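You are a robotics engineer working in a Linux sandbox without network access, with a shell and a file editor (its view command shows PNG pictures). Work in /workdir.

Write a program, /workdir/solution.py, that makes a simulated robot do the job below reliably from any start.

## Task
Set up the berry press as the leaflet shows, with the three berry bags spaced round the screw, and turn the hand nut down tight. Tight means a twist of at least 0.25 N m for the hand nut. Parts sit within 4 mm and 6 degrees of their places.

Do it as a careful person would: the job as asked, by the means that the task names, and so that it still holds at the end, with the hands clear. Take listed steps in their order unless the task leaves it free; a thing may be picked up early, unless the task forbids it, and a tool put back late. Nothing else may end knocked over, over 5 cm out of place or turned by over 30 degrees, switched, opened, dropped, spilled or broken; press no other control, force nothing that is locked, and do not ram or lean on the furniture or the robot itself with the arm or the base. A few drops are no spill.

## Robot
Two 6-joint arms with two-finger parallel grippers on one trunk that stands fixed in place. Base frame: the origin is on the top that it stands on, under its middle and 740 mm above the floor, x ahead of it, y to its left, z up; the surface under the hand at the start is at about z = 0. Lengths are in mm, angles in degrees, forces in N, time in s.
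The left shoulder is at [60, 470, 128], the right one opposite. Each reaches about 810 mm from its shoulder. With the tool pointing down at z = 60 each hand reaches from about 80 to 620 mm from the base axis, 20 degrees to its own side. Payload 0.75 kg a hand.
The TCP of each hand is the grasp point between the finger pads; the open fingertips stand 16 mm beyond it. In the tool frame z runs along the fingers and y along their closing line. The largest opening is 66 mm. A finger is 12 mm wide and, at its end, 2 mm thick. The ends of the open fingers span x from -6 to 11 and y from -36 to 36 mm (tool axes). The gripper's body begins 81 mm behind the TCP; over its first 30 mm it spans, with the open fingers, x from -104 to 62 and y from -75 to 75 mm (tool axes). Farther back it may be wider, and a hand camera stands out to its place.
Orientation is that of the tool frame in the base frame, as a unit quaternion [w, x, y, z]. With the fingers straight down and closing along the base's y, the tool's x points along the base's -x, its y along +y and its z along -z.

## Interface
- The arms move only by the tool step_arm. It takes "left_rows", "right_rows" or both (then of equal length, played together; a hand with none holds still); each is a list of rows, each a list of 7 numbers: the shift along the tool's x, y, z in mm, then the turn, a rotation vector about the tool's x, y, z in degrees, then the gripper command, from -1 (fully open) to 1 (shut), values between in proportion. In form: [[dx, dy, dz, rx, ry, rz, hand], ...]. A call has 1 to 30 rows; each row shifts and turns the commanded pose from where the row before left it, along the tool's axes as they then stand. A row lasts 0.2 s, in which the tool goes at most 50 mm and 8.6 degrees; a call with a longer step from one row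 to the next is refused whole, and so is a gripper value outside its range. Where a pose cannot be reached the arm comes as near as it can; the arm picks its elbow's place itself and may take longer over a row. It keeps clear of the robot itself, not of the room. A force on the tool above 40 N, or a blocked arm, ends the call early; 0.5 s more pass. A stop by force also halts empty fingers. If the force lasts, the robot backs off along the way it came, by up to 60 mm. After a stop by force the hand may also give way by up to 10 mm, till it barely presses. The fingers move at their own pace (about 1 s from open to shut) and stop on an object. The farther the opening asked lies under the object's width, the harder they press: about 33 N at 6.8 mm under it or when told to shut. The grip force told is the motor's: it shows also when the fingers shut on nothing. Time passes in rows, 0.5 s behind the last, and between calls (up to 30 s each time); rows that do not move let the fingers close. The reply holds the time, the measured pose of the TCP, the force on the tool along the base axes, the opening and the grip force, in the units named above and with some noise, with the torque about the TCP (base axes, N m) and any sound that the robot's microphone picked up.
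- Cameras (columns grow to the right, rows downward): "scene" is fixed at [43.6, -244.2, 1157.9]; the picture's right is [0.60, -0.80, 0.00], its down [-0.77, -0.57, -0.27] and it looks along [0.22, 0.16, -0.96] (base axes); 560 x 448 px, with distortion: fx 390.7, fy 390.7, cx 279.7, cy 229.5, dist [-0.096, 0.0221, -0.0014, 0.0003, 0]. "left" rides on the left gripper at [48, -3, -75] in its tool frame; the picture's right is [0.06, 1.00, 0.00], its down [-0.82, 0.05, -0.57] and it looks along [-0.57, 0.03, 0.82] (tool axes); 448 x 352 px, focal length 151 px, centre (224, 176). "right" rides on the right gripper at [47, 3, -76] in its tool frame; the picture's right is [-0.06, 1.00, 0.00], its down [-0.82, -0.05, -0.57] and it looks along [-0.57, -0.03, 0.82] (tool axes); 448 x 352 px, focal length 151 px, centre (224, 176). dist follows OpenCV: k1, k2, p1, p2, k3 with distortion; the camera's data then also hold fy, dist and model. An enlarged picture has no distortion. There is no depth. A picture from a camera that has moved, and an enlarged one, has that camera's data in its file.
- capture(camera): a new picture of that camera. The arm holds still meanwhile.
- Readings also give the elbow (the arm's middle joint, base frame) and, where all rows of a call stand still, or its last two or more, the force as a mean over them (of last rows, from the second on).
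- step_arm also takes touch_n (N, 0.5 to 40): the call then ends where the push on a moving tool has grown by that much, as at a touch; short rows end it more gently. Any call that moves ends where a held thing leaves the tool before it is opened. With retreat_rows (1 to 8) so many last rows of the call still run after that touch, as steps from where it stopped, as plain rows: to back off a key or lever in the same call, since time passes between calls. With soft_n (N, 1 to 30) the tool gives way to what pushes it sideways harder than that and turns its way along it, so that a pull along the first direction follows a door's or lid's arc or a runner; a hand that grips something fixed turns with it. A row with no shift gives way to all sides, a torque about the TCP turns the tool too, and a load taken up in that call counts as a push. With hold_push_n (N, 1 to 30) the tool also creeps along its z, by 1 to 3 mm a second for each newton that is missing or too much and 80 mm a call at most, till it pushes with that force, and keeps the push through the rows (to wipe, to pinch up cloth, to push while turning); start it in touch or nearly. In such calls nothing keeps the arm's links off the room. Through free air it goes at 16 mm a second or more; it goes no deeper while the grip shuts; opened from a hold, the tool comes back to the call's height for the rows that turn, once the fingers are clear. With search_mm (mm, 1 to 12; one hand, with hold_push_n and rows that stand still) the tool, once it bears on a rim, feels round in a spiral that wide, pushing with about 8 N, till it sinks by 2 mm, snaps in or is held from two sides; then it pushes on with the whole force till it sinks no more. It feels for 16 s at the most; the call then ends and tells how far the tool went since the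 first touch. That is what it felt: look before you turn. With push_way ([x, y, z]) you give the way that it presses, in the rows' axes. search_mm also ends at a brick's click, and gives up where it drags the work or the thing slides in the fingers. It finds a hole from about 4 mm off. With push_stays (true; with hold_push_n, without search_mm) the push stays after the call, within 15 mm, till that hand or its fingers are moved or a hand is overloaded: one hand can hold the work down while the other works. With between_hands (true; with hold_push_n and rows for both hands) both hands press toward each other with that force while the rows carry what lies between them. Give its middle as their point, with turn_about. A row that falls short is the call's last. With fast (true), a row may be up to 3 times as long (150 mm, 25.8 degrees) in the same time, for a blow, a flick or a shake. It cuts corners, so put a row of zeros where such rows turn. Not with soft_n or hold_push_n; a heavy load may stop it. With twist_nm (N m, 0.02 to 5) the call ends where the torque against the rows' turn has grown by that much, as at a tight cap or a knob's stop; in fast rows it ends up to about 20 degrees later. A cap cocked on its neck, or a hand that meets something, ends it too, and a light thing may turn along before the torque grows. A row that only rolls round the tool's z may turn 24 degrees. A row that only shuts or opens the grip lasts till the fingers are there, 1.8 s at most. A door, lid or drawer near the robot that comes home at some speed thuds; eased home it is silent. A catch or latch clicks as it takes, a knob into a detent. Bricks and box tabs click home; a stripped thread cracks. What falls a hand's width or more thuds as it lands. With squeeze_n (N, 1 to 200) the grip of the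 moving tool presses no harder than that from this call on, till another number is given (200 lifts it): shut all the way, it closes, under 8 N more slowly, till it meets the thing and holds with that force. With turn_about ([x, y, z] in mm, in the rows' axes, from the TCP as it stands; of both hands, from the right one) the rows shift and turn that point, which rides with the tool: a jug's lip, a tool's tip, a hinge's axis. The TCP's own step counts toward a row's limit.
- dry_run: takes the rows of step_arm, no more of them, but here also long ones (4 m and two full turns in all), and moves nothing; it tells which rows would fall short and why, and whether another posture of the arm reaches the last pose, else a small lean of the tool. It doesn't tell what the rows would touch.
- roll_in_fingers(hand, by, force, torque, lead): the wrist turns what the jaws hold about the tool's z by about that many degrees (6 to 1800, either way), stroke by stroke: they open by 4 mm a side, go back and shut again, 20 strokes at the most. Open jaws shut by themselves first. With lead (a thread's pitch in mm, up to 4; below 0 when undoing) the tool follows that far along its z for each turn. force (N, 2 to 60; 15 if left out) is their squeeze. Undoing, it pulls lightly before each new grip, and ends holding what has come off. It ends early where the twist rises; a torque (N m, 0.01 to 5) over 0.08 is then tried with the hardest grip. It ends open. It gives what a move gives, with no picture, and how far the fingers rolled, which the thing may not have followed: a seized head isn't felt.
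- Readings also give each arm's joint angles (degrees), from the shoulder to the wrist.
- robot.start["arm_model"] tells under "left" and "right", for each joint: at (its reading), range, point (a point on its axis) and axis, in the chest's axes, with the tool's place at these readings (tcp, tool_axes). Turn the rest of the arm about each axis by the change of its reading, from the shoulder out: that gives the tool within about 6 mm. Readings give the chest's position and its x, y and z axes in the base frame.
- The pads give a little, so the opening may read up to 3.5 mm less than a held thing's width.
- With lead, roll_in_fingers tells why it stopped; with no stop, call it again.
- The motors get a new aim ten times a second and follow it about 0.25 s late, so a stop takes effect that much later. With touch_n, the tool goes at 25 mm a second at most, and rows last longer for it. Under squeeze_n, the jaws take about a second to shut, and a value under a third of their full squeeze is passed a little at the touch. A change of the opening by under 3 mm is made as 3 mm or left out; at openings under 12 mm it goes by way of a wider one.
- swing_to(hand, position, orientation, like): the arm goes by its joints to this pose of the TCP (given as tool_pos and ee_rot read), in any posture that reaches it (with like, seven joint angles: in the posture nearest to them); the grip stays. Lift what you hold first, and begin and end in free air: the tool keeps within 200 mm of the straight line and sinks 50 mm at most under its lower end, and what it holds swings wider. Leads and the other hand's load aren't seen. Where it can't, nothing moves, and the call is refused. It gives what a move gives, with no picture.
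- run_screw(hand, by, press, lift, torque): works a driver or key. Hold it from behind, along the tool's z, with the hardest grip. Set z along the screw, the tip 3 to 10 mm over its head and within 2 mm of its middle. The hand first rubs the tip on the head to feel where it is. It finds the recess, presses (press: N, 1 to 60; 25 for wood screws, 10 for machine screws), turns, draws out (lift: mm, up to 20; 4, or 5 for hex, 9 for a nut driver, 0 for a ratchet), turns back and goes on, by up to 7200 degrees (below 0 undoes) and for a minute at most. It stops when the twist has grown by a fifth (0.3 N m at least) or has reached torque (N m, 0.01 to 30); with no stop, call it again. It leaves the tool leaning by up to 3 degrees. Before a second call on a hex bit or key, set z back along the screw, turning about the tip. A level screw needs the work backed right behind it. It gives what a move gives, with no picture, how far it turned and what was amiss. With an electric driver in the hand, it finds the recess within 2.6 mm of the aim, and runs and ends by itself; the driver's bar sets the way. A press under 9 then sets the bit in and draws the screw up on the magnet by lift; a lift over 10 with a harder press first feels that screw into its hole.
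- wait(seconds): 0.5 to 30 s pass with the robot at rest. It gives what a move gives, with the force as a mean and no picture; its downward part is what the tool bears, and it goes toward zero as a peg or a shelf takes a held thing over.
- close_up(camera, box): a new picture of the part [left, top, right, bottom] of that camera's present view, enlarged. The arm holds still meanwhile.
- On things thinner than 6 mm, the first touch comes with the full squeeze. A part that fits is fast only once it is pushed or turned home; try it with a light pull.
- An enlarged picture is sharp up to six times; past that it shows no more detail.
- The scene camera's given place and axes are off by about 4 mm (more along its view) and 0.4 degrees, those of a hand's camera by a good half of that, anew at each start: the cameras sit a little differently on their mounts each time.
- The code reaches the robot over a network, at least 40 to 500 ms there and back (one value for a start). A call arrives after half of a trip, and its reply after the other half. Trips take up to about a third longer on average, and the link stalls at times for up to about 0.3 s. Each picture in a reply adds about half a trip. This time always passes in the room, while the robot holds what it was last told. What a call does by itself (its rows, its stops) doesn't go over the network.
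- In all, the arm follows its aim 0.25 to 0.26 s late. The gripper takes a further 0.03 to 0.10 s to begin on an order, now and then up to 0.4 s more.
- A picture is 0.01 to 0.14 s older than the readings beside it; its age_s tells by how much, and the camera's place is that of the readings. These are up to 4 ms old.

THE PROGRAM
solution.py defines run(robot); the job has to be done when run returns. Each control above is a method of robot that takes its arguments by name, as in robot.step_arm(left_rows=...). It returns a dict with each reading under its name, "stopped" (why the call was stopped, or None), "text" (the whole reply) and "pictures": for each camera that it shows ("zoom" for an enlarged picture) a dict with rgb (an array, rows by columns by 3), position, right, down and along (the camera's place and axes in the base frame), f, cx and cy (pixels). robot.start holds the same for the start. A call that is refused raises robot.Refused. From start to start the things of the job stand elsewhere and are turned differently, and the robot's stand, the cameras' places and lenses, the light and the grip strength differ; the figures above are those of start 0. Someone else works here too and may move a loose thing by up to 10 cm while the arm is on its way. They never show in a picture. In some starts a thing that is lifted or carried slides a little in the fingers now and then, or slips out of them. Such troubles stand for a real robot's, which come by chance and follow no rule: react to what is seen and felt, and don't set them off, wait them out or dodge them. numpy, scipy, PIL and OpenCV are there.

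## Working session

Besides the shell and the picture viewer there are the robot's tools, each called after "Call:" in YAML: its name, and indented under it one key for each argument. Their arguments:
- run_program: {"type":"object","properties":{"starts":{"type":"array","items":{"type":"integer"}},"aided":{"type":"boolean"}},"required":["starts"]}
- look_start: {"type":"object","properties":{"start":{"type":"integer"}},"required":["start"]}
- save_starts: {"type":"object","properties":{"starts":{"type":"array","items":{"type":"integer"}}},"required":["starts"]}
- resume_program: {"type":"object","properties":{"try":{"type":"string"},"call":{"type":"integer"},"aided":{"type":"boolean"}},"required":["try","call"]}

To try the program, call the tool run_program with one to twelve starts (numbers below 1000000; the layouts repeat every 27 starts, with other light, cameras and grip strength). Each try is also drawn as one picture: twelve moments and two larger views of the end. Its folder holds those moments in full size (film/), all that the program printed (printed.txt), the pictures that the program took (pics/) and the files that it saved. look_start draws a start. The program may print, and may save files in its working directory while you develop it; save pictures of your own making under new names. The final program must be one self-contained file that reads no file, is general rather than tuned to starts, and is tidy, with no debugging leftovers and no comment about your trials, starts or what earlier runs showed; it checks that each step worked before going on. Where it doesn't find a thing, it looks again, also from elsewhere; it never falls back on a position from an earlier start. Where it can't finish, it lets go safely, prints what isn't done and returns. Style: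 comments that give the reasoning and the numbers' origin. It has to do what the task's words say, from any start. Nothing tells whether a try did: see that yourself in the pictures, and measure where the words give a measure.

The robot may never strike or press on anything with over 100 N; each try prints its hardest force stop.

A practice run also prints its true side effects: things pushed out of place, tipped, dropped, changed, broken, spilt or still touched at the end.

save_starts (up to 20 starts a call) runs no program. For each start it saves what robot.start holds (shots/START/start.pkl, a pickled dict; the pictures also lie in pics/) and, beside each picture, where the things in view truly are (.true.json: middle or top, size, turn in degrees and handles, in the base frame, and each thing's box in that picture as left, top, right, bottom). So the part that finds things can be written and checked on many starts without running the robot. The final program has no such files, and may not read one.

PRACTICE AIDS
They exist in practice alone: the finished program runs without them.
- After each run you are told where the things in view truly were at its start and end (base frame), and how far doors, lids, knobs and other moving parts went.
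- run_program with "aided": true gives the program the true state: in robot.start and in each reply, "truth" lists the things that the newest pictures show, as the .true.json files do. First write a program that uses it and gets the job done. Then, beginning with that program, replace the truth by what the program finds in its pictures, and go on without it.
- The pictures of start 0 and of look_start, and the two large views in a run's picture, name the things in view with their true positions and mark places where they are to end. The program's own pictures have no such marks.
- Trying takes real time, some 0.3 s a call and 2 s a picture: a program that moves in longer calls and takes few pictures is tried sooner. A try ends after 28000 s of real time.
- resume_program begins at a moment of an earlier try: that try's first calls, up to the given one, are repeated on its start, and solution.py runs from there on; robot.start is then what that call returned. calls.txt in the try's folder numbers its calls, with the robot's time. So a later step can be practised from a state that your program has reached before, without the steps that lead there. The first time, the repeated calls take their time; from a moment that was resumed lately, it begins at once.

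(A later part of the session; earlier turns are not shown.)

```bash
cd /workdir; sed -n 1,215p src/i_job.py
```

```text
# ---------------------------------------------------------------- the job

STEPS = {'plate': 1, 'bag': 3, 'stave': 10, 'hoop': 1, 'ram': 1, 'nut': 1}      # in the leaflet's order
SQUEEZE = {'bag': 4}        # N; berries bruise from about 7 N on
PITCH = 2.0                 # of the screw
TIGHT = 0.42                # N m over the free nut's reading: 0.25 is asked, and the grip cams out near 0.9


def screwed(pose, angle):
    """The nut's pose when it has been turned down by an angle."""
    return pose @ rz(-angle) @ at(z=-PITCH * angle / 360)


class Job:
    def __init__(self, robot):
        self.robot, self.arms = robot, [Arm(robot, side) for side in ('left', 'right')]
        self.pan, self.fitted, self.loose, self.seats = None, [], [], {}
        self.working = None     # the one arm that isn't parked
        self.move = None        # its present or last move
        self.held = None        # the thing in its hand
        self.hold = None        # that thing's pose in the tool frame
        self.attempt = None     # the arm and the tool pose that are being tried
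        self.failures = []      # those at which something went wrong
        self.free_twists = [0.12]       # N m that the joints' friction shows while the nut runs freely
        self.stalled = 0        # moves and searches since the job last got further
        self.tight = False

    @property
    def things(self):
        return [self.pan] + self.fitted + self.loose

    def use(self, arm):
        """One arm works at a time; the other is folded up over its base."""
        if self.working not in (None, arm):
            solids = solids_of(self.things) + walls(self.things) if self.loose else UNSURVEYED
            self.working.follow(Space(self.working, solids, self.working.gap).route(self.working.q, PARKED))
        self.working = arm

    def prepare(self):
        for arm in self.arms:
            arm.synchronise()
            arm.follow([PARKED])
        calibration = Calibration(self.arms)
        for arm in self.arms:
            self.use(arm)
            calibrate(calibration, arm)
        self.pan = Thing('pan', calibration.spout())
        log('rms', np.sqrt((calibration.misses() ** 2).mean(0)), calibration.values, to_step(self.pan.pose))  #DBG
        self.seats = {kind: seats(kind, self.pan.pose) for kind in STEPS}
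        self.survey()
        checkpoint('00', self)  #DBG

    def over_press(self, thing):
        return norm((thing.middle - self.pan.pose[:3, 3])[:2]) < 90

    def search_press(self, kind):
        """The parts of a kind that stand in the press, but are not known to be in their places."""
        self.use(min(self.arms, key=lambda arm: norm(self.pan.middle - arm.shoulder[:3, 3])))
        views, found = closer_looks(self.working, self.pan.middle), []
        for seat in self.missing(kind):
            sureness, pose = locate_astray(kind, seat.pose, views, solids_of([self.pan] + self.fitted + found))
            log('  in press %.2f' % sureness, to_step(inv(seat.pose) @ pose), true_miss(kind, pose)); [keep('press', view, kind, pose) for view in views]  #DBG
            if sureness > SURE and possible(Thing(kind, at(z=8) @ pose), found):
                found.append(Thing(kind, pose))
        return found

    def survey(self):
        """Finds all that is not yet in its place. What is missing is sought again from other places."""
        suspects, self.loose = {thing.kind for thing in self.loose if self.over_press(thing)}, []
        astray = [thing for kind in suspects for thing in self.search_press(kind)]
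        known = [self.pan] + self.fitted + astray
        wanted = {kind: count - sum(thing.kind == kind for thing in known) for kind, count in STEPS.items()}
        wanted.update(rack=1, leaflet=1)
        views, visited, best = [], [], []
        for shift in (0, None, 11, None, None):
            if shift is not None:
                for arm in sorted(self.arms, key=lambda arm: arm is not self.working):
                    self.use(arm)
                    views += tour(arm, shift - 4 * (self.stalled % 3))
            found, doubts = identify(views, known, wanted)
            log('survey', len(found), 'of', sum(wanted.values()), np.round(doubts).tolist())  #DBG
            best, fresh = max(found, best, key=len), 0
            for place in doubts:
                if fresh < 5 and all(norm(place - seen) > 45 for seen in visited):
                    self.use(min(self.arms, key=lambda arm: norm(place - arm.shoulder[:3, 3])))
                    views += closer_looks(self.working, place)
                    visited.append(place)
                    fresh += 1
            if not fresh and len(best) == sum(wanted.values()):
                break
        self.loose = astray + best
        for view in views: keep('survey', view)  #DBG
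        log('things', *['%s %s' % (thing.kind, thing.middle.round()) for thing in self.loose])  #DBG

    # ------------------------------------------------------------ moving one part

    def others(self, thing):
        return solids_of(other for other in self.things if other is not thing)

    def travel(self, tool):
        """Takes the working arm, and what it holds, round all else to a pose."""
        arm, load = self.working, ()
        if self.held:
            load = carry(self.hold, np.vstack([self.held.shape.edges[::4, :3], *(solid.corners[::3] for solid in self.held.shape.solids)]))
        space = space_among(arm, self.things, self.held, max(arm.gap, arm.opening), load)
        arm.follow(space.route(arm.q, inverse(arm.shoulder, tool)), 0.8 if self.held else 1.0)

    def rise(self, least, most):
        """Lifts the tool straight up, as far between these heights as the arm's reach allows."""
        arm = self.working
        space = space_among(arm, self.things, self.held, arm.gap)
        need, height = min(8, space.clearance(arm.q) - 1), least
        while height < most and space.free(inverse(arm.shoulder, at(z=height + 10) @ arm.pose), need):
            height += 10
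        arm.line(at(z=height) @ arm.pose, pace=0.45)

    def find(self, thing, reach):
        """Looks at a thing at rest from where the hand is, and corrects its pose."""
        view = self.working.look_at(thing, reach)
        sureness, pose = locate(thing, view, self.others(thing), reach)
        log('  found %.2f' % sureness, to_step(inv(thing.pose) @ pose), true_miss(thing.kind, pose)); keep('find', view, thing.kind, pose)  #DBG
        if sureness < 0.5:
            raise Trouble(f'the {thing.kind} is not seen where it should be')
        thing.put(pose)

    def reach_round(self, thing, grip):
        """Brings the open fingers down round a thing, after a look from just above it."""
        arm = self.working
        arm.opening = grip.opening
        self.travel(at(z=HOVER) @ thing.pose @ grip.pose)
        self.find(thing, 14)
        tool = thing.pose @ grip.pose
        arm.line(at(z=HOVER - 10) @ tool, at(z=12) @ tool, pace=0.45)
        arm.come_down(tool, PAD)

    def holds(self, grip):
        """The pads give, so the opening reads up to 3.5 mm under the width; on nothing it reads 0."""
        return max(grip.width - 5, 1.5) < self.working.gap < grip.width + 3

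    def shut(self, thing, grip):
        arm = self.working
        arm.set_opening(0, SQUEEZE.get(thing.kind, 200))
        log('  gap', arm.gap, arm.reply[arm.side + '_finger_force'], arm.miss(thing.pose @ grip.pose, PAD))  #DBG
        if not self.holds(grip):
            raise Trouble(f'the fingers shut to {arm.gap:.0f} mm on the {thing.kind}')
        self.hold = inv(grip.pose)

    def take(self, move):
        arm, thing = move.arm, move.thing
        self.use(arm)
        self.move, self.attempt = move, (arm, move.start @ move.grip.pose)
        thing.put(move.start)
        self.reach_round(thing, move.grip)
        self.shut(thing, move.grip)
        # The jaws have centred the part between them; across that, it sits as the hand has missed it.
        self.hold = at(*-arm.miss(thing.pose @ move.grip.pose, PAD) @ arm.pose[:3, :3] * [1, 0, 1]) @ self.hold
        self.held = thing
        if thing in self.fitted:
            self.fitted.remove(thing)
            self.loose.append(thing)
        self.rise(HOVER - 10, 125)

    def actual_grip(self):
        """The grip as the part now sits in the fingers."""
        grip = copy.copy(self.move.grip)
        grip.pose, grip.room = inv(self.hold), grip.room - 1.5
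        return grip

    def look_at_load(self):
        """Sees how the part sits in the fingers, and that the hand can still bring it home like that."""
        arm, thing, move = self.working, self.held, self.move
        if not self.holds(move.grip):
            raise Trouble(f'the {thing.kind} is no longer in the fingers')
        thing.put(arm.pose @ self.hold)
        view = arm.look_at(thing, 14)
        thing.put(view.tool @ self.hold)
        sureness, pose = locate_held(thing, view, view.tool @ at(*PAD))
        log('  in hand %.2f' % sureness, to_step(inv(view.tool @ at(*PAD)) @ pose @ inv(self.hold) @ at(*PAD)), true_miss(thing.kind, pose)); keep('hand', view, thing.kind, pose, self.hold)  #DBG
        if sureness < 0.45:
            raise Trouble(f'the {thing.kind} is not seen well in the fingers')
        self.hold = inv(view.tool) @ pose
        thing.put(pose)
        if norm(to_step(self.hold @ move.grip.pose)) > 8:
            space = space_among(arm, self.things, thing, move.grip.release)
            if strain(space, [shift @ move.end @ inv(self.hold) for shift in move.seat.shifts], move.grip.room - 1.5) == np.inf:
                raise Trouble(f'the {thing.kind} has slid too far in the fingers')

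    def look_at_pan(self, point):
        """How the pan is shifted against what the readings say, seen from here."""
        view = self.working.look(point, 75)
        pose, share, count = fit(SHAPES['pan'], self.pan.pose, [view], [2, 2, 2, 0.3, 0.3, 0.3], (3, 2, 1, 0.8), self.others(self.pan), at(*point))
        shift = pose @ inv(self.pan.pose)
        log('  pan %.2f %d' % (share, count), to_step(at(*-point) @ shift @ at(*point))[:3])  #DBG
        return shift if share > 0.55 and count > 30 else np.eye(4)

    def enter(self, seat, end):
        """Gets the held part's foot into its socket or onto the screw. The chamfers are too blunt to guide
        it and dragging would swing it in the fingers, so it is lifted and tried again along a spiral."""
        arm, mouth = self.working, at(z=seat.depth) @ end
        for count in range(12):
            aside = carry(rz(137.5 * count), [0.7 * np.sqrt(count), 0, 0])
            arm.dip(at(*aside) @ mouth @ inv(self.hold), self.hold[:3, 3], min(8, seat.depth + 1.5))
            log('  entry', self.miss(mouth))  #DBG
            if self.start_thread(end) if seat.kind == 'nut' else self.miss(mouth)[2] < -4:
                return
            arm.line(at(z=18) @ mouth @ inv(self.hold), pace=0.25)
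            self.look_at_load()
        raise Trouble(f'the {seat.kind} does not go into its place')

    def miss(self, pose):
        """How far the held part's foot is from a pose."""
        return self.working.miss(pose @ inv(self.hold), self.hold[:3, 3])
```

```bash
cd /workdir; sed -n 215,430p src/i_job.py; cat dev/trailer.py; cat dev/mk.sh build.sh dev/x_none.py dev/mkv.py
```

```text
    def put(self, seat, end):
        arm, thing = self.working, self.held
        self.travel(seat.ways[0] @ end @ inv(self.hold))
        self.attempt = arm, end @ self.move.grip.pose
        self.look_at_load()
        arm.line(*(way @ end @ inv(self.hold) for way in seat.ways), pace=0.4)
        self.look_at_load()
        if seat.in_press:
            end = self.look_at_pan(carry(end, [0, 0, min(seat.depth, 20)])) @ end
        if not seat.depth:
            arm.dip(end @ inv(self.hold), self.hold[:3, 3], 2)
        else:
            self.enter(seat, end)
            if seat.kind == 'nut':
                end = screwed(end, 90)
            arm.line(at(z=-2) @ end @ inv(self.hold), pace=0.2)
        log('  seated', self.miss(end))  #DBG
        if self.miss(end)[2] > 4:
            raise Trouble(f'the {thing.kind} stays {self.miss(end)[2]:.0f} mm above its place')
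        arm.set_opening(self.move.grip.release)
        self.held = None
        thing.put(end)
        self.rise(HOVER, HOVER)
        self.find(thing, 10)
        # 4 mm and 6 degrees are allowed, and the look is good to 1 mm and 1 degree. From above, it tells heights less well.
        off = to_step(inv(end) @ thing.pose)
        if seat.in_press and norm(off[:2]) < 3 and abs(off[2]) < 4.5 and (norm(off[3:]) < 4.5 or seat.kind == 'nut'):
            self.loose.remove(thing)
            self.fitted.append(thing)
            thing.put(end)
        elif seat.in_press:
            self.note(f'the {thing.kind} is off its place and will be set anew')

    # ------------------------------------------------------------ the nut

    def stroke(self, pose, angle, pace=0.75, **options):
        """Takes the hand round the screw, as the nut would go from this pose."""
        arm = self.working
        arm.follow([inverse(arm.shoulder, screwed(pose, part) @ inv(self.hold)) for part in np.linspace(0, angle, 10)[1:]], pace, **options)

    def start_thread(self, end):
        """Gives the nut its first quarter turn and then a light pull. Tells whether the thread holds it."""
        arm = self.working
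        self.stroke(at(z=-2) @ end, 90)
        low = arm.pose
        with suppress(Trouble):
            arm.line(at(z=11) @ low, pace=0.2)
        log('  tug', (arm.pose - low)[:3, 3], arm.reply[arm.side + '_wrist_force'], arm.reply['stopped'])  #DBG
        return (arm.pose - low)[2, 3] < 5

    def centre_nut(self):
        """Takes the nut as seen onto the screw's axis. Returns how far into the hand's stroke its wings stand."""
        nut, end = self.move.thing, self.move.end
        angle = -bearing((inv(end) @ nut.pose)[:, 0])
        nut.put(at(z=nut.pose[2, 3] - end[2, 3]) @ end @ rz(-angle))
        return angle

    def reach_round_nut(self):
        """Comes from free air to the pair of wings that leaves the longest stroke. A stop leaves the
        commanded pose up to 12 mm from the reading, so it is set anew first."""
        nut, angle = self.move.thing, self.centre_nut()
        nut.put(nut.pose @ rz(90 * round((angle - 35) / 90)))
        self.working.synchronise()
        self.reach_round(nut, self.move.grip)

    def run_down(self):
        """Quarter turns by the wings' tips, till the twist rises. A look before each one gives their
        place and the nut's progress."""
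        arm, nut, grip = self.working, self.move.thing, self.move.grip
        for _ in range(40):     # 13 mm of thread take 26 strokes
            angle = max(90 - self.centre_nut(), 10)
            pose = at(z=2) @ nut.pose       # the hand sags by about 2 mm in a stroke
            if norm(arm.miss(pose @ grip.pose, PAD)) > 6:
                raise Trouble("the hand has strayed from the nut's wings")
            self.shut(nut, grip)
            try:
                self.stroke(pose, angle, twist_nm=0.38)     # friction alone swings the reading by 0.3
            except Trouble:
                log('  stop', arm.reply['stopped'], arm.twist)  #DBG
                nut.put(screwed(nut.pose, -bearing((inv(pose) @ arm.pose @ self.hold)[:, 0])))
                return
            self.free_twists.append(arm.twist)
            arm.set_opening(OPEN)
            self.stroke(screwed(pose, angle), -90, 1.0)
            nut.put(screwed(nut.pose, angle) @ rz(90))
            self.find(nut, 6)
        raise Trouble('the nut does not come down')

    def wrench(self):
        """Turns on in steps of 2.5 degrees, about 0.08 N m each, reading the twist at rest. Returns the most that it reached."""
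        arm, nut, most = self.working, self.move.thing, 0.0
        self.centre_nut()
        self.shut(nut, self.move.grip)
        for count in range(12):
            self.stroke(screwed(at(z=1) @ nut.pose, 2.5 * count + 1.5), 1, 0.3)
            twist = arm.twist - np.median(self.free_twists)
            log('    wrench %.2f' % twist, arm.gap)  #DBG
            most = max(most, twist)
            if most > TIGHT or twist + 0.1 < most > 0.75 * TIGHT:       # tight, or the fingers begin to slip
                break
        return most

    def tighten(self):
        """The joints' friction alone can stop a stroke, so the twist is then built up slowly from a new grip."""
        arm, nut, ram = self.move.arm, self.move.thing, self.fitted[-2]
        self.use(arm)
        self.reach_round_nut()
        self.run_down()
        arm.set_opening(OPEN)
        self.rise(HOVER, HOVER)
        self.reach_round_nut()
        log('  nut above ram %.1f' % (nut.pose[2, 3] - ram.pose[2, 3] - RAM_TOP))  #DBG
        if nut.pose[2, 3] > ram.pose[2, 3] + RAM_TOP + 4:
            raise Trouble('a stroke was stopped with the nut still above the ram')
        if self.wrench() < 0.75 * TIGHT:
            raise Trouble('a stroke was stopped, but the nut is not tight yet')
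        self.tight = True

    # ------------------------------------------------------------ the steps, and what goes wrong in them

    def note(self, mishap):
        print(f'Mishap: {mishap}.')
        log('MISHAP', mishap)  #DBG

    def missing(self, kind):
        taken = [thing.seat for thing in self.fitted]
        return [seat for seat in self.seats[kind] if seat not in taken]

    def advance(self, kind):
        """Makes one move toward filling the seats of this kind. A part that is astray in the press goes first."""
        things = [thing for thing in self.loose if thing.kind == kind]
        things = [thing for thing in things if self.over_press(thing)] or things
        move = Planner(self.arms, self.things, self.failures).choose(things, [thing for thing in self.fitted if thing.passing], self.missing(kind))
        if not move:
            self.stalled += 2       # the survey has been thorough, so another one is unlikely to help
            raise Trouble(f'no {kind} is found that an arm can bring to its place')
        log('MOVE', kind, move.thing.middle.round(), move.arm.side, move.grip.name, self.seats[kind].index(move.seat) if move.seat.in_press else move.end[:3, 3], '%.1f' % move.cost, move.passing)  #DBG
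        self.take(move)
        move.thing.seat, move.thing.passing = move.seat, move.passing
        self.put(move.seat, move.end)
        self.attempt = None
        checkpoint('%02d' % len(self.fitted), self)  #DBG

    def set_aside(self):
        """Draws the held part out of the press and stands it on the table."""
        arm, thing = self.working, self.held
        self.rise(max(30, self.move.seat.ways[0][2, 3] + self.move.end[2, 3] - (arm.pose @ self.hold)[2, 3]), 0)
        planner = Planner([arm], self.things)
        for spot in planner.spots(thing):
            cost, end = planner.putting(arm, self.actual_grip(), spot, thing)
            if cost < np.inf:
                self.travel(spot.ways[0] @ end @ inv(self.hold))
                arm.line(end @ inv(self.hold), pace=0.15)
                thing.put(end)
                return

    def let_go(self):
        """Frees the hand and parks the arm."""
        arm = self.working
        if self.held:
            self.held.put(arm.pose @ self.hold)
            with suppress(Trouble):
                if self.holds(self.move.grip):
                    self.set_aside()
            self.held = None
        if self.move and arm is self.move.arm:
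            with suppress(Trouble):
                arm.set_opening(max(arm.opening, min(arm.gap + 10, OPEN)))
                self.rise(HOVER if arm.pose[2, 3] < 200 else 0, 100)
        if arm:
            arm.synchronise()
            self.use(None)

    def work(self):
        self.prepare()
        self.carry_on()

    def carry_on(self):
        furthest = 0
        while not self.tight:
            self.stalled = 0 if len(self.fitted) > furthest else self.stalled + 1
            furthest = max(furthest, len(self.fitted))
            if self.stalled > 12:
                raise Trouble('too many tries have brought nothing')
            try:
                kind = next((kind for kind in STEPS if self.missing(kind)), None)
                self.advance(kind) if kind else self.tighten()
            except Trouble as trouble:
                self.note(trouble)
                self.failures += [self.attempt] if self.attempt else []
                self.let_go()
                if kind:
                    self.survey()


def run(robot):
    robot = _ROBOT[0] = _Counting(robot)  #DBG
    job = Job(robot)
    try:
        job.work()
    except (Trouble, robot.Refused) as trouble:
        left = [kind for kind, count in STEPS.items() if sum(thing.kind == kind for thing in job.fitted) < count]
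        print(f"Not done: {', '.join(left + ['tightening the nut'])}. Reason: {trouble}.")
        log('GAVE UP', trouble)  #DBG
    with suppress(Trouble, robot.Refused):
        job.let_go()
    robot.capture(camera='scene'); log('END', job.tight)  #DBG


# ---- development only
import pickle, time, os, sys
np.set_printoptions(precision=2, suppress=True, linewidth=200)
_ROBOT = [None]; _KEPT = []; _T0 = time.time()
class _Counting:
    def __init__(s, robot, calls=0): s._r = robot; s.calls = calls; s.t = 0; s.truth = robot.start.get('truth'); s.start = robot.start; s.Refused = robot.Refused
    def __getattr__(s, name):
        if name.startswith('_'): raise AttributeError(name)
        f = getattr(s._r, name)
        def g(**kw):
            r = f(**kw); s.calls += 1; s.t = r.get('time_s', s.t)
            if getattr(s, '_talk', 0): log('TEXT', name, r['text'][:s._talk])
            if r.get('truth'): s.truth = r['truth']
            for k in r:
                if 'sound' in k or 'hear' in k or 'micro' in k: log('SOUND', k, r[k])
            return r
        return g
def log(*a):
    r = _ROBOT[0]; print('[%d %.0f %.0f]' % ((r.calls, r.t, time.time() - _T0) if r else (0, 0, 0)), *a, flush=True, file=open('log.txt', 'a') if r else sys.stdout)
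def view_data(v):
    return dict(jpg=cv2.imencode('.png', v.rgb)[1], **{k: x for k, x in v.__dict__.items() if k not in ('rgb', 'fingers')})
def data_view(d):
    v = View.__new__(View); v.__dict__.update(d); v.rgb = cv2.imdecode(d['jpg'], 1); del v.jpg
    v.fingers = [s.moved(v.tool) for s in finger_solids(v.gap)] if 'tool' in d else []
    return v
def keep(tag, view, *extra):
    if _ROBOT[0] is None: return
    with open('kept.pkl', 'ab') as f: pickle.dump((tag, _ROBOT[0].calls, view_data(view) if isinstance(view, View) else view, extra), f)
def kept(run):
    out = []
    with open(run + '/kept.pkl', 'rb') as f:
        while True:
            try: t, c, v, e = pickle.load(f)
            except EOFError: return out
            out.append((t, c, data_view(v) if isinstance(v, dict) and 'jpg' in v else v, e))
def overlay(view, items, sc=1, others=()):
    im = cv2.resize(view.rgb, None, fx=sc, fy=sc, interpolation=cv2.INTER_CUBIC)
    for shape, pose in items:
        for p in view.outline(shape, pose, others)[1]:
            cv2.circle(im, tuple(int(x) for x in np.round((p + 0.5) * sc * 16 - 8)), 12 if sc < 2 else 16, (0, 255, 0), -1, cv2.LINE_AA, 4)
    return im
def sheet(ims, cols, name='/workdir/m1.png'):
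    h = max(i.shape[0] for i in ims); w = max(i.shape[1] for i in ims); M = np.zeros((h * ((len(ims) + cols - 1) // cols), w * cols, 3), np.uint8)
    for k, i in enumerate(ims): M[k // cols * h:k // cols * h + i.shape[0], k % cols * w:k % cols * w + i.shape[1]] = i
    cv2.imwrite(name, M[..., ::-1])
def label(im, text):
    im = np.ascontiguousarray(im); cv2.putText(im, text, (3, 13), 0, 0.45, (0, 0, 0), 3); cv2.putText(im, text, (3, 13), 0, 0.45, (255, 255, 0), 1); return im
class _P(pickle.Pickler):
    def persistent_id(s, o): return 'robot' if isinstance(o, _Counting) else None
class _U(pickle.Unpickler):
    def persistent_load(s, i): return _ROBOT[0]
    def find_class(s, m, n): return globals()[n] if n in globals() and (m in ('<run_path>', 'lib', '__main__')) else super().find_class(m, n)
def checkpoint(name, state):
    r = _ROBOT[0]
    if r is None: return
    import types; m = sys.modules[__name__] = types.ModuleType(__name__); m.__dict__.update(globals())
    with open('ck_%s.pkl' % name, 'wb') as f: _P(f).dump((r.calls, r.t, r.truth, state))
    log('CHECKPOINT', name, r.calls)
def restore(path, robot=None):
    if robot is not None: _ROBOT[0] = _Counting(robot)
    with open(path, 'rb') as f: calls, t, truth, state = _U(f).load()
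    if robot is not None: _ROBOT[0].calls, _ROBOT[0].t, _ROBOT[0].truth = calls, t, truth
    return state
def true_miss(kind, pose):
    r = _ROBOT[0]; m = carry(pose, SHAPES[kind].middle)
    ts = [t for t in (r.truth or []) if kind in t['name']] if r else []
    if not ts: return ''
    t = min(ts, key=lambda t: norm(m - t['centre'])); return 'T%s%s' % ((t['centre'] - m).round().astype(int), ' tilt %d/%.0f' % (t['tilt'], lean(pose)) if t['tilt'] > 1 or lean(pose) > 1.5 else '')
#!/bin/bash
# mk.sh RUN CK 'code' : builds a solution that resumes from a checkpoint
cd /workdir
cat > dev/x_tmp.py <<EOF


def run(robot):
    job = restore('/workdir/runs/$1/ck_$2.pkl', robot); robot = _ROBOT[0]
    for k, v in dict(seats={}, held=None, stalled=0, free_twists=[0.12]).items(): job.__dict__.setdefault(k, v)
    for t in job.things: t.shape = SHAPES[t.kind]; t.__dict__.setdefault('seat', None); t.__dict__.setdefault('passing', False)
    for a in job.arms: a.__dict__.setdefault('commanded', forward(SHOULDER[a.side], a.aim))
    $3
EOF
./build.sh dev/x_tmp.py; grep "CHECKPOINT $2" runs/$1/log.txt
#!/bin/bash
# build.sh final | build.sh dev/exp.py
cd /workdir
if [ "$1" = final ]; then cat src/*.py | grep -v '#DBG' > solution.py
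else cat src/*.py dev/trailer.py > dev/lib.py; cat dev/lib.py $1 > solution.py; fi
python3 -m py_compile solution.py && wc -l solution.py
# mkv.py RUN CALL CK : saves the views of one survey with the known things
from lib import *
run,call,ck=sys.argv[1],int(sys.argv[2]),sys.argv[3]
V=[];P=[]
with open('../runs/%s/kept.pkl'%run,'rb') as f:
    while True:
        try: t,c,v,e=pickle.load(f)
        except EOFError: break
        if t=='survey' and c==call: V.append(v)
        if c>call: break
job=restore('../runs/%s/ck_%s.pkl'%(run,ck))
pickle.dump((V,[(t.kind,t.pose,t in job.loose) for t in job.things]),open('sv_%s_%d.pkl'%(run,call),'wb')); print(len(V))
```

```bash
cd /workdir; cat src/f_calib.py; cat dev/ed.py dev/t_plan.py dev/mis.py dev/lg.py dev/stat.py; ls runs | tail -30; df -h /workdir | tail -1
```

```text
# ---------------------------------------------------------------- calibration

# Until the table has been surveyed, the arms stay above the screw and before the leaflet.
UNSURVEYED = [Solid(box((-100, 130), (-700, 700), (0, 112))), Solid(box((130, 800), (-700, 700), (0, 175))),
              Solid(box((560, 800), (-400, 620), (0, 290)))] + walls()
PLATFORM = at(z=PAN_TOP)


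# Shoulder, elbow and wrist angles from which a hand's camera overlooks the table from about 400 mm
# up: near its own base, farther out, and farther out with the camera turned to look back.
OVERLOOKS = {'near': (-20, 86, 0, 117, 0), 'far': (-14, 88, 0, 88, 0), 'back': (12, 56, 0, 110, 160)}


def overlook(side, kind, inward):
    """Such a posture, swung by `inward` degrees from straight ahead toward the other arm."""
    return np.r_[inward if side == 'right' else -inward, OVERLOOKS[kind]].astype(float)


def go_looking(arm, q):
    """Takes the arm to a posture above all things. Tells whether it got there: if not, other views will do."""
    try:
        arm.follow(Space(arm, UNSURVEYED).route(arm.q, q))
    except Trouble as trouble:
        log('NO LOOK', trouble, q)  #DBG
        arm.synchronise()
        return False
    return True


def sighting(arm, point, distance, azimuth, tilt, roll, off_axis):
    """The tool pose that has a point in view `off_axis` degrees from the fingers' direction. Up to
    25 degrees the view is free; beyond that it is the wedge between the fingers."""
    ahead = arm.mount[:3, 3] + distance * np.array([-np.sin(off_axis * DEG), 0, np.cos(off_axis * DEG)])
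    return at(*point) @ rz(azimuth) @ ry(180 - tilt) @ rz(roll) @ at(*-ahead)


class Calibration:
    """The readings are off by degrees, but nearly all of that is a fixed offset in each joint, in the
    camera's mount and in the arm's base. The pan's sockets make a good target: each picture of them tells where
    the camera truly is, and from many the offsets and the pan's own place follow together."""

    def __init__(self, arms):
        self.arms, self.sightings, self.pan = list(arms), [], None
        self.red_spouts = np.zeros((2, 10))
        joints, mount, shoulder = [0.5, 1, 1, 3, 3, 3], [2.5] * 3 + [0.3] * 3, [4, 4, 1.5, 0.4, 0.4]
        self.spread = np.r_[(joints + mount + shoulder) * len(self.arms), 200, 200, 90]
        self.values = np.zeros(len(self.spread))

    def add(self, arm, view, pan_pose):
        if self.pan is None:
            self.pan = self.first = at(*pan_pose[:2, 3]) @ rz(bearing(pan_pose[:, 0]))
        pan_pose = pan_pose @ rz(36 * round(wrap(bearing(self.pan[:, 0]) - bearing(pan_pose[:, 0])) / 36))
        self.sightings.append((arm, view.reading, inv(view.pose) @ pan_pose @ PLATFORM))
        red = redness(view.smooth())
        for k in range(10):
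            points = carry(pan_pose @ rz(36 * k), box((110, 118), (-6, 0, 6), (35,)))
            u, v = view.project(points[view.shows(points)]).round().astype(int).T
            self.red_spouts[:, k] += red[v, u].sum(), len(u)
        self.solve()

    def spout(self):
        """The pan's pose with x along the spout: the one place beside the rim that is red from all sides."""
        return self.pan @ rz(36 * np.argmax(self.red_spouts[0] / (self.red_spouts[1] + 6)))

    def _adopt(self, values):
        for arm, own in zip(self.arms, values[:-3].reshape(len(self.arms), -1)):
            arm.offset, arm.mount = own[:6], arm.told_mount @ from_step(own[6:12])
            arm.shoulder = SHOULDER[arm.side] @ from_step(np.r_[own[12:], 0])
        self.pan = self.first @ at(*values[-3:-1]) @ rz(values[-1])

    def misses(self):
        back = inv(self.pan @ PLATFORM)
        return np.array([to_step(back @ forward(arm.shoulder, reading + arm.offset) @ arm.mount @ seen)
                         for arm, reading, seen in self.sightings])

    def solve(self):
        def residuals(values):
            self._adopt(values)
            misses = (self.misses() / [0.4, 0.4, 0.7, 0.2, 0.2, 0.15]).ravel()     # what a good fit leaves
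            return np.r_[misses / (1 + (misses / 3) ** 2) ** 0.25, values / self.spread]
        self.values = least_squares(residuals, self.values, x_scale=self.spread.clip(max=10), max_nfev=25, ftol=1e-4).x
        self._adopt(self.values)


def match_pan(view, guess, reach, yaws=(0,), depths=(0,)):
    """The pan's pose in one picture and the share of its edge points met. It is tried from several
    yaws and distances and, as the sockets alone tell little about a tilt, from several tilts."""
    away = unit(guess[:3, 3] - view.pose[:3, 3])
    guesses = [at(*away * depth) @ guess @ rz(yaw) for yaw in yaws for depth in depths]
    best = guess, 0.0
    for _ in range(3):
        for pose in slide(SHAPES['pan'], guesses, view, reach)[:3]:
            for reaches in ((5, 3, 3), (2, 1.5, 1, 1)):
                pose, share, count = fit(SHAPES['pan'], pose, [view], [15] * 3 + [4] * 3, reaches)
            if count > 120 and share > best[1]:
                best = pose, share
            if best[1] > 0.85:
                return best
        tilts = itertools.product(np.arange(-7.5, 8, 2.5), repeat=2)
        guesses, reach = [best[0] @ PLATFORM @ rx(a) @ ry(b) @ inv(PLATFORM) for a, b in tilts], 12
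    return best


def sighting_postures(arm, middle, count):
    """Random postures clear of the table in which the camera looks steeply down on a place."""
    space, found = Space(arm, UNSURVEYED), []
    towards = bearing(middle - arm.shoulder[:3, 3])
    choices = np.random.default_rng(1).uniform([210, -90, -15, -165], [360, 90, 60, 165], (count, 4))
    for distance, azimuth, tilt, roll in choices:
        pose = sighting(arm, [*middle[:2], 60], distance, towards + azimuth, tilt, roll, 22)
        q, steepness = inverse(arm.shoulder, pose), unit(carry(pose, arm.mount[:3, 3]) - middle)[2]
        if steepness > 0.75 and q[4] > 25 and space.free(q, 35):
            found.append((steepness, q))
    return found


def find_pan(arm):
    """The largest red patch on the table is the pan. Its sockets give the yaw but for tenths of a turn."""
    for kind, inward in (('far', 57), ('far', 42), ('back', 70)):
        go_looking(arm, overlook(arm.side, kind, inward))
        wide = arm.look_box([0, 0, *arm.wide['rgb'].shape[1::-1]])
        table = np.mgrid[100:560:4, -320:320:4, 30:31].reshape(3, 115, 160).transpose(1, 2, 0)
        red = cv2.GaussianBlur(wide.sample(redness(wide.smooth()), table), (0, 0), 15)
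        middle = table[np.unravel_index(red.argmax(), red.shape)]
        postures = sighting_postures(arm, middle, 300) if red.max() > 0.3 else []
        if not postures:
            continue
        above = max(postures, key=lambda pair: pair[0] - abs(pair[1] - arm.q).max() / 600)[1]
        go_looking(arm, above)
        view = arm.look(middle, 165)
        pose, share = match_pan(view, at(*middle[:2]), 65, range(0, 36, 6), (0, -14, 14, -28, 28))
        log('first', arm.side, middle, red.max(), above, 'share %.2f' % share, to_step(pose)); keep('first', view, pose)  #DBG
        if share > 0.7:
            return view, pose
    raise Trouble('the pan was not found')


def calibration_postures(arm, pan, count):
    """Postures that show the pan and differ as much as they can in every joint."""
    found = np.array([q for _, q in sighting_postures(arm, pan[:3, 3], 1500)])
    chosen = [arm.q]
    for _ in range(count):
        apart = norm((found[:, None] - chosen) / (found.std(0) + 5), axis=2).min(1)
        chosen.append(found[apart.argmax()])
    return sorted(chosen[1:], key=lambda q: q[5] * np.sign(-arm.q[5]))


def calibrate(calibration, arm):
    calibration.add(arm, *find_pan(arm))
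    good = 0
    for q in calibration_postures(arm, calibration.pan, 10):
        if not go_looking(arm, q):
            continue
        view = arm.look(carry(calibration.pan, [0, 0, 60]), 125 if good > 1 else 145)
        pose, share = match_pan(view, calibration.pan, 12) if good > 2 else match_pan(view, calibration.pan, 45, (0, -4, 4), (0, -12, 12))
        log('cal', arm.side, q, 'share %.2f' % share, to_step(inv(calibration.pan) @ pose)); keep('cal', view, pose)  #DBG
        if share > 0.7:
            calibration.add(arm, view, pose)
            good += 1
    if good < 5:
        raise Trouble(f'the {arm.side} camera saw the pan too seldom to calibrate its arm')
def sub(path, old, new, n=1):
    path='/workdir/src/'+path
    s=open(path).read(); assert s.count(old)>=1, (path, old); assert n==0 or s.count(old)==n, (path, old, s.count(old)); open(path,'w').write(s.replace(old,new))
def between(path, a, b, new):
    path='/workdir/src/'+path
    s=open(path).read(); assert s.count(a)==1,(a,s.count(a)); i=s.index(a); j=s.index(b,i) if b else len(s); open(path,'w').write(s[:i]+new+s[j:])
from lib import *
import glob,json,sys
arms=restore('../runs/023_start1/ck_cal.pkl').arms
for a in arms: a.shoulder=SHOULDER[a.side]
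def layout(s):
    T=[]
    for f in glob.glob(f'/workdir/shots/{s}/pics/*.true.json')+glob.glob(f'/workdir/shots/{s+27}/pics/*.true.json'):
        J=json.load(open(f)); J=J if isinstance(J,list) else J.get('things',J)
        T+=[t for t in J if all(norm(np.subtract(t['centre'],u['centre']))>8 for u in T)]
    p=[t for t in T if t['name']=='press pan'][0]; pan=Thing('pan',at(*p['centre'][:2])@rz(p['yaw']-90)@at(-10)); loose=[]
    for t in T:
        k={'drain plate':'plate','berry bag':'bag'}.get(t['name'],t['name'])
        if k not in STEPS: continue
        if t['tilt']>5: loose.append(Thing(k,at(*t['centre'])@rz(t['yaw'])@(rx(90) if 15<t['centre'][2]<18 else ry(t['tilt']))@at(z=-54)))
        else: loose.append(Thing(k,at(*t['centre'][:2])@rz(t['yaw'])))
    x,y=pan.pose[:2,3]
    for k,c in (('leaflet',[at(x+215,y+150),at(x+160,y+110),at(x+250,y+150)]),('rack',[at(x+30,y+270),at(x-30,y+253),at(x+70,y+253)]),('ram',[at(x+150,y-190),at(x+200,y-120),at(x+40,y-200)]),('nut',[at(x-170,y-100),at(x-60,y-175),at(x+10,y-175)])):
        if any(t.kind==k for t in loose): continue
        for q in c:
            if possible(Thing(k,q),loose+[pan]): loose.append(Thing(k,q)); break
    return pan,loose
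for s in sys.argv[1:]:
    if '_' in s: job=restore(glob.glob('../runs/%s/ck_[c0][a0]*.pkl'%s)[0]); pan,loose=job.pan,job.loose
    else: pan,loose=layout(int(s))
    fitted=[]; out=[]; t0=time.time(); worst=0
    for kind in STEPS:
        free=seats(kind,pan.pose); allseats=list(free); passing=[]; out.append('|'+kind[:2])
        while free:
            things=[t for t in loose if t.kind==kind]
            if not things and not passing: out.append('none'); break
            t1=time.time(); m=Planner(arms,[pan]+fitted+loose).choose(things,passing,free); worst=max(worst,time.time()-t1)
            if not m or len(out)>60: out.append('FAIL%s'%[allseats.index(x) for x in free]); break
            out.append('%s%s%s%d:%.0f%s'%(m.arm.side[0],allseats.index(m.seat) if m.seat.in_press else 'T','n' if m.grip.width==33 else 't',m.grip.name[2],m.cost,'>'*m.passing))
            if m.thing in passing: passing.remove(m.thing); fitted.remove(m.thing); loose.append(m.thing); free.append(m.thing.seat)
            m.thing.put(m.end); m.thing.seat=m.seat
            if m.seat.in_press:
                loose.remove(m.thing); fitted.append(m.thing); free.remove(m.seat)
                if m.passing: passing.append(m.thing)
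    print(s,pan.pose[:2,3].round(),*out,'%.0f/%.0fs'%(time.time()-t0,worst),flush=True)
import sys,subprocess,re
for r in sys.argv[1:]:
    L=subprocess.run(['python3','/workdir/dev/lg.py',r],capture_output=True,text=True).stdout.split('\n'); print('==',r); n=0; last=-1
    for i,l in enumerate(L):
        if 'MISHAP' in l or 'GAVE' in l:
            n+=1
            if n>int(5): break
            if 'no ' in l and 'is found' in l and n>2: continue
            for j in (i-1,i):
                if j>last: print(re.sub(r'things leaflet.*','things',L[j])[:1300]); last=j
import sys,re,glob
f=glob.glob('/workdir/runs/%s*/log.txt'%sys.argv[1])[0]; out=''; n=0
for l in open(f):
    h,t=l.split('] ',1); t=re.sub(r'(\d\.\d)\d(?=[ \]])',r'\1',t.strip()) if 'miss' in t or 'entry' in t or 'seated' in t else t.strip()
    t=re.sub(r'\s+',' ',t).replace('[ ','[').replace(' ]',']')
    if t.startswith('miss'): n+=1; last=t; continue
    if n: out+=' %dx%s'%(n,last[4:]); n=0
    out+=('\n'+h+'] ' if not l.split('] ',1)[1].startswith(' ') and 'CHECK' not in t else ' | ')+t
print(out)
import sys,re,glob,numpy as np
np.set_printoptions(precision=1,suppress=True,linewidth=200)
D={}
for pat in sys.argv[1:]:
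  for f in sorted(glob.glob('/workdir/runs/%s*/log.txt'%pat)):
    kind=None; seated=None
    for l in open(f):
        t=l.split('] ',1)[-1]
        if t.startswith('MOVE'): kind=t.split()[1]; seated=None
        v=re.findall(r'\[([^\]]*)\]',t)
        if t.strip().startswith('seated'): seated=np.array(v[0].split(),float)
        elif t.strip().startswith('found') and seated is not None and v:
            D.setdefault(kind,[]).append((f.split('/')[-2],np.r_[seated,np.array(v[0].split(),float)[:3]])); seated=None
for k,rows in D.items():
    a=np.array([r for _,r in rows]); xy=np.hypot(a[:,0],a[:,1]); fxy=np.hypot(a[:,3],a[:,4])
    print(k,len(a),'seated xy',np.percentile(xy,[50,90,100]),'z',np.percentile(a[:,2],[0,10,50,90,100]),'found xy',np.percentile(fxy,[50,90,100]),'z',np.percentile(a[:,5],[0,10,50,90,100]))
    for (n,r),x,y in zip(rows,xy,fxy):
        if x>2.5 or abs(r[2])>2.8 or y>2.5: print('    ',n,r)
034_start1
035_start1
036_start1
037_start1
038_start1
039_start1
039_start3
039_start4
039_start7
040_start11
040_start12
040_start13
040_start18
040_start2
040_start8
041_start8
042_start8
044_start8
045_start8
046_start8
047_start0
047_start10
047_start13
047_start5
048_start0
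048_start13
048_start14
048_start5
048_start6
048_start9
/dev/vda        252G  8.6G   73G  11% /
```

```bash
cd /workdir; ls runs/048_start6 runs/048_start6/film runs/048_start0 | head -80; ls runs/048_start6/*.png; cd dev; python3 mis.py 048_start6 048_start0 | cut -c1-900
```

```text
runs/048_start0:
calls.txt
ck_00.pkl
ck_01.pkl
ck_02.pkl
ck_03.pkl
film
film.png
kept.pkl
log.txt
pics
printed.txt
solution.py

runs/048_start6:
calls.txt
ck_00.pkl
ck_01.pkl
ck_02.pkl
ck_03.pkl
ck_04.pkl
ck_05.pkl
ck_06.pkl
ck_07.pkl
ck_08.pkl
ck_09.pkl
ck_10.pkl
ck_11.pkl
ck_12.pkl
ck_13.pkl
film
film.png
kept.pkl
log.txt
pics
printed.txt
solution.py

runs/048_start6/film:
00_0s.png
01_75s.png
02_129s.png
03_318s.png
04_679s.png
05_1052s.png
06_1298s.png
07_1776s.png
08_2439s.png
09_3179s.png
10_3529s.png
11_3917s.png
runs/048_start6/film.png
== 048_start6
[283 436 468] MOVE stave [279. 38. 84.] right ([0, 0, 79], 90, 10) 3 3.2 False | found 0.94 [0.81 -0.96 2.26 -0.07 0.3 0.25] T[7 3 -2] 1x [0.3 -0.4 -0.7] | gap 12.9 33.1 [0.07 -0.45 -0.51]
[290 453 481] MISHAP the right arm was stopped: stopped in row 8 (right hand): the held thing left the tool; the commanded pose is now the measured one | in press 0.52 [-3.25 -1.41 11.45 1.81 -4.14 5.61] T[44 72 -33] tilt 93/5 | in press 0.52 [-18.57 -5.36 1.32 -0.35 0.02 -2.74] T[103 -12 -2] | in press 0.40 [0.66 -5.39 8.39 2.16 -8.68 0.41] T[86 17 -9] tilt 0/9 | in press 0.52 [-26.23 7.35 7.92 -3.74 -1.09 -0.86] T[38 -3 -9] tilt 0/4 | in press 0.48 [-15.35 -10.48 9.43 3.88 2.32 1.28] T[7 -23 -10] tilt 0/5 | in press 0.46 [-14.95 15.79 -0.54 1.39 1.28 -5.92] T[-50 32 -21] tilt 93/2 | in press 0.46 [-13.16 9.99 7.71 7.11 -5.18 -0.38] T[-28 27 -29] tilt 93/9 | in press 0.50 [-11.56 -0.21 8.52 1.26 -5.92 -3.88] T[-1 27 -30] tilt 93/6 | in press 0.48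 [-18.7 -5.17 8.76 5.22 4.38 -3.58] T[21 36 -30] tilt 93/7
[753 1218 1388] MOVE stave [483. 231. 55.] left ([0, 0, 79], 90, 0) 8 0.5 False | found 0.93 [0.49 -0.58 0.39 0.14 -0.15 0.46] T[6 1 -1] 3x [0.2 0.8 -2.0] | gap 12.9 33.0 [0.04 0.8 -2.53] | in hand 0.89 [-0.63 0.33 -0.23 0.57 -0.26 -0.19] T[7 2 -1] | in hand 0.51 [-0.41 0.33 -0.02 0.19 -0.91 -1.08] T[4 5 2] tilt 9/1 | pan 0.61 41 [-0.21 -0. -0.52] 7x [-0.1 -0.9 32.2] | entry [2.6 -4.4 12.8] | in hand 0.46 [-0.39 0.12 -5.01 0.77 2.53 -0.22] T[6 1 17] tilt 3/3 8x [0.1 -0.6 17.5] | entry [-0.1 -4.1 11.0] | in hand 0.56 [-3.59 -0.08 0.91 -0.68 38.74 1.22] T[-1 0 21] tilt 3/39
[789 1283 1488] MISHAP the stave has slid too far in the fingers | found stave 0.13 0.71 [118.58 269.74 17.61] lean 90
[1065 1695 2047] MOVE stave [117. 270. 16.] left ([0, 0, 79], 90, -30) 8 10.9 False | found 0.88 [2.04 -0.1 3.86 -0.23 -0.15 0.45] T[11 2 1] tilt 90/90 2x [-0.6 -0.2 -0.] | gap 12.9 33.0 [0.04 0.21 -0.84] | in hand 0.92 [-0.25 0.21 2.2 0.2 0.07 -0.23] T[7 1 -1] | in hand 0.59 [7.81 0.29 14.87 -0.93 -30.07 0.52] T[3 6 6] tilt 9/29
[1077 1750 2090] MISHAP the stave has slid too far in the fingers | found stave 0.15 0.87 [120.51 248.47 15.6] lean 90
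== 048_start0
[219 344 335] SOUND heard thud
[219 344 335] MISHAP the left arm was stopped: stopped in row 12 (left hand): the held thing left the tool; the commanded pose is now the measured one | in press 0.27 [-20.31 1.52 8.19 1.25 -7.56 0.27] T[33 -28 -8] tilt 0/8 | found bag 1.33 0.75 [234.16 89.51 20.01] lean 92 | found stave 0.24 0.83 [160.58 189.97 7.82] lean 91 | found stave 0.19 0.78 [142.44 144.24 7.37] lean 90
[346 524 543] things
[346 524 544] MISHAP no bag is found that an arm can bring to its place | found bag 1.30 0.73 [234.17 89.49 20.32] lean 91 | found stave 0.24 0.78 [160.54 189.89 7.17] lean 91 | found stave 0.18 0.74 [142.62 144.24 7.36] lean 91
```

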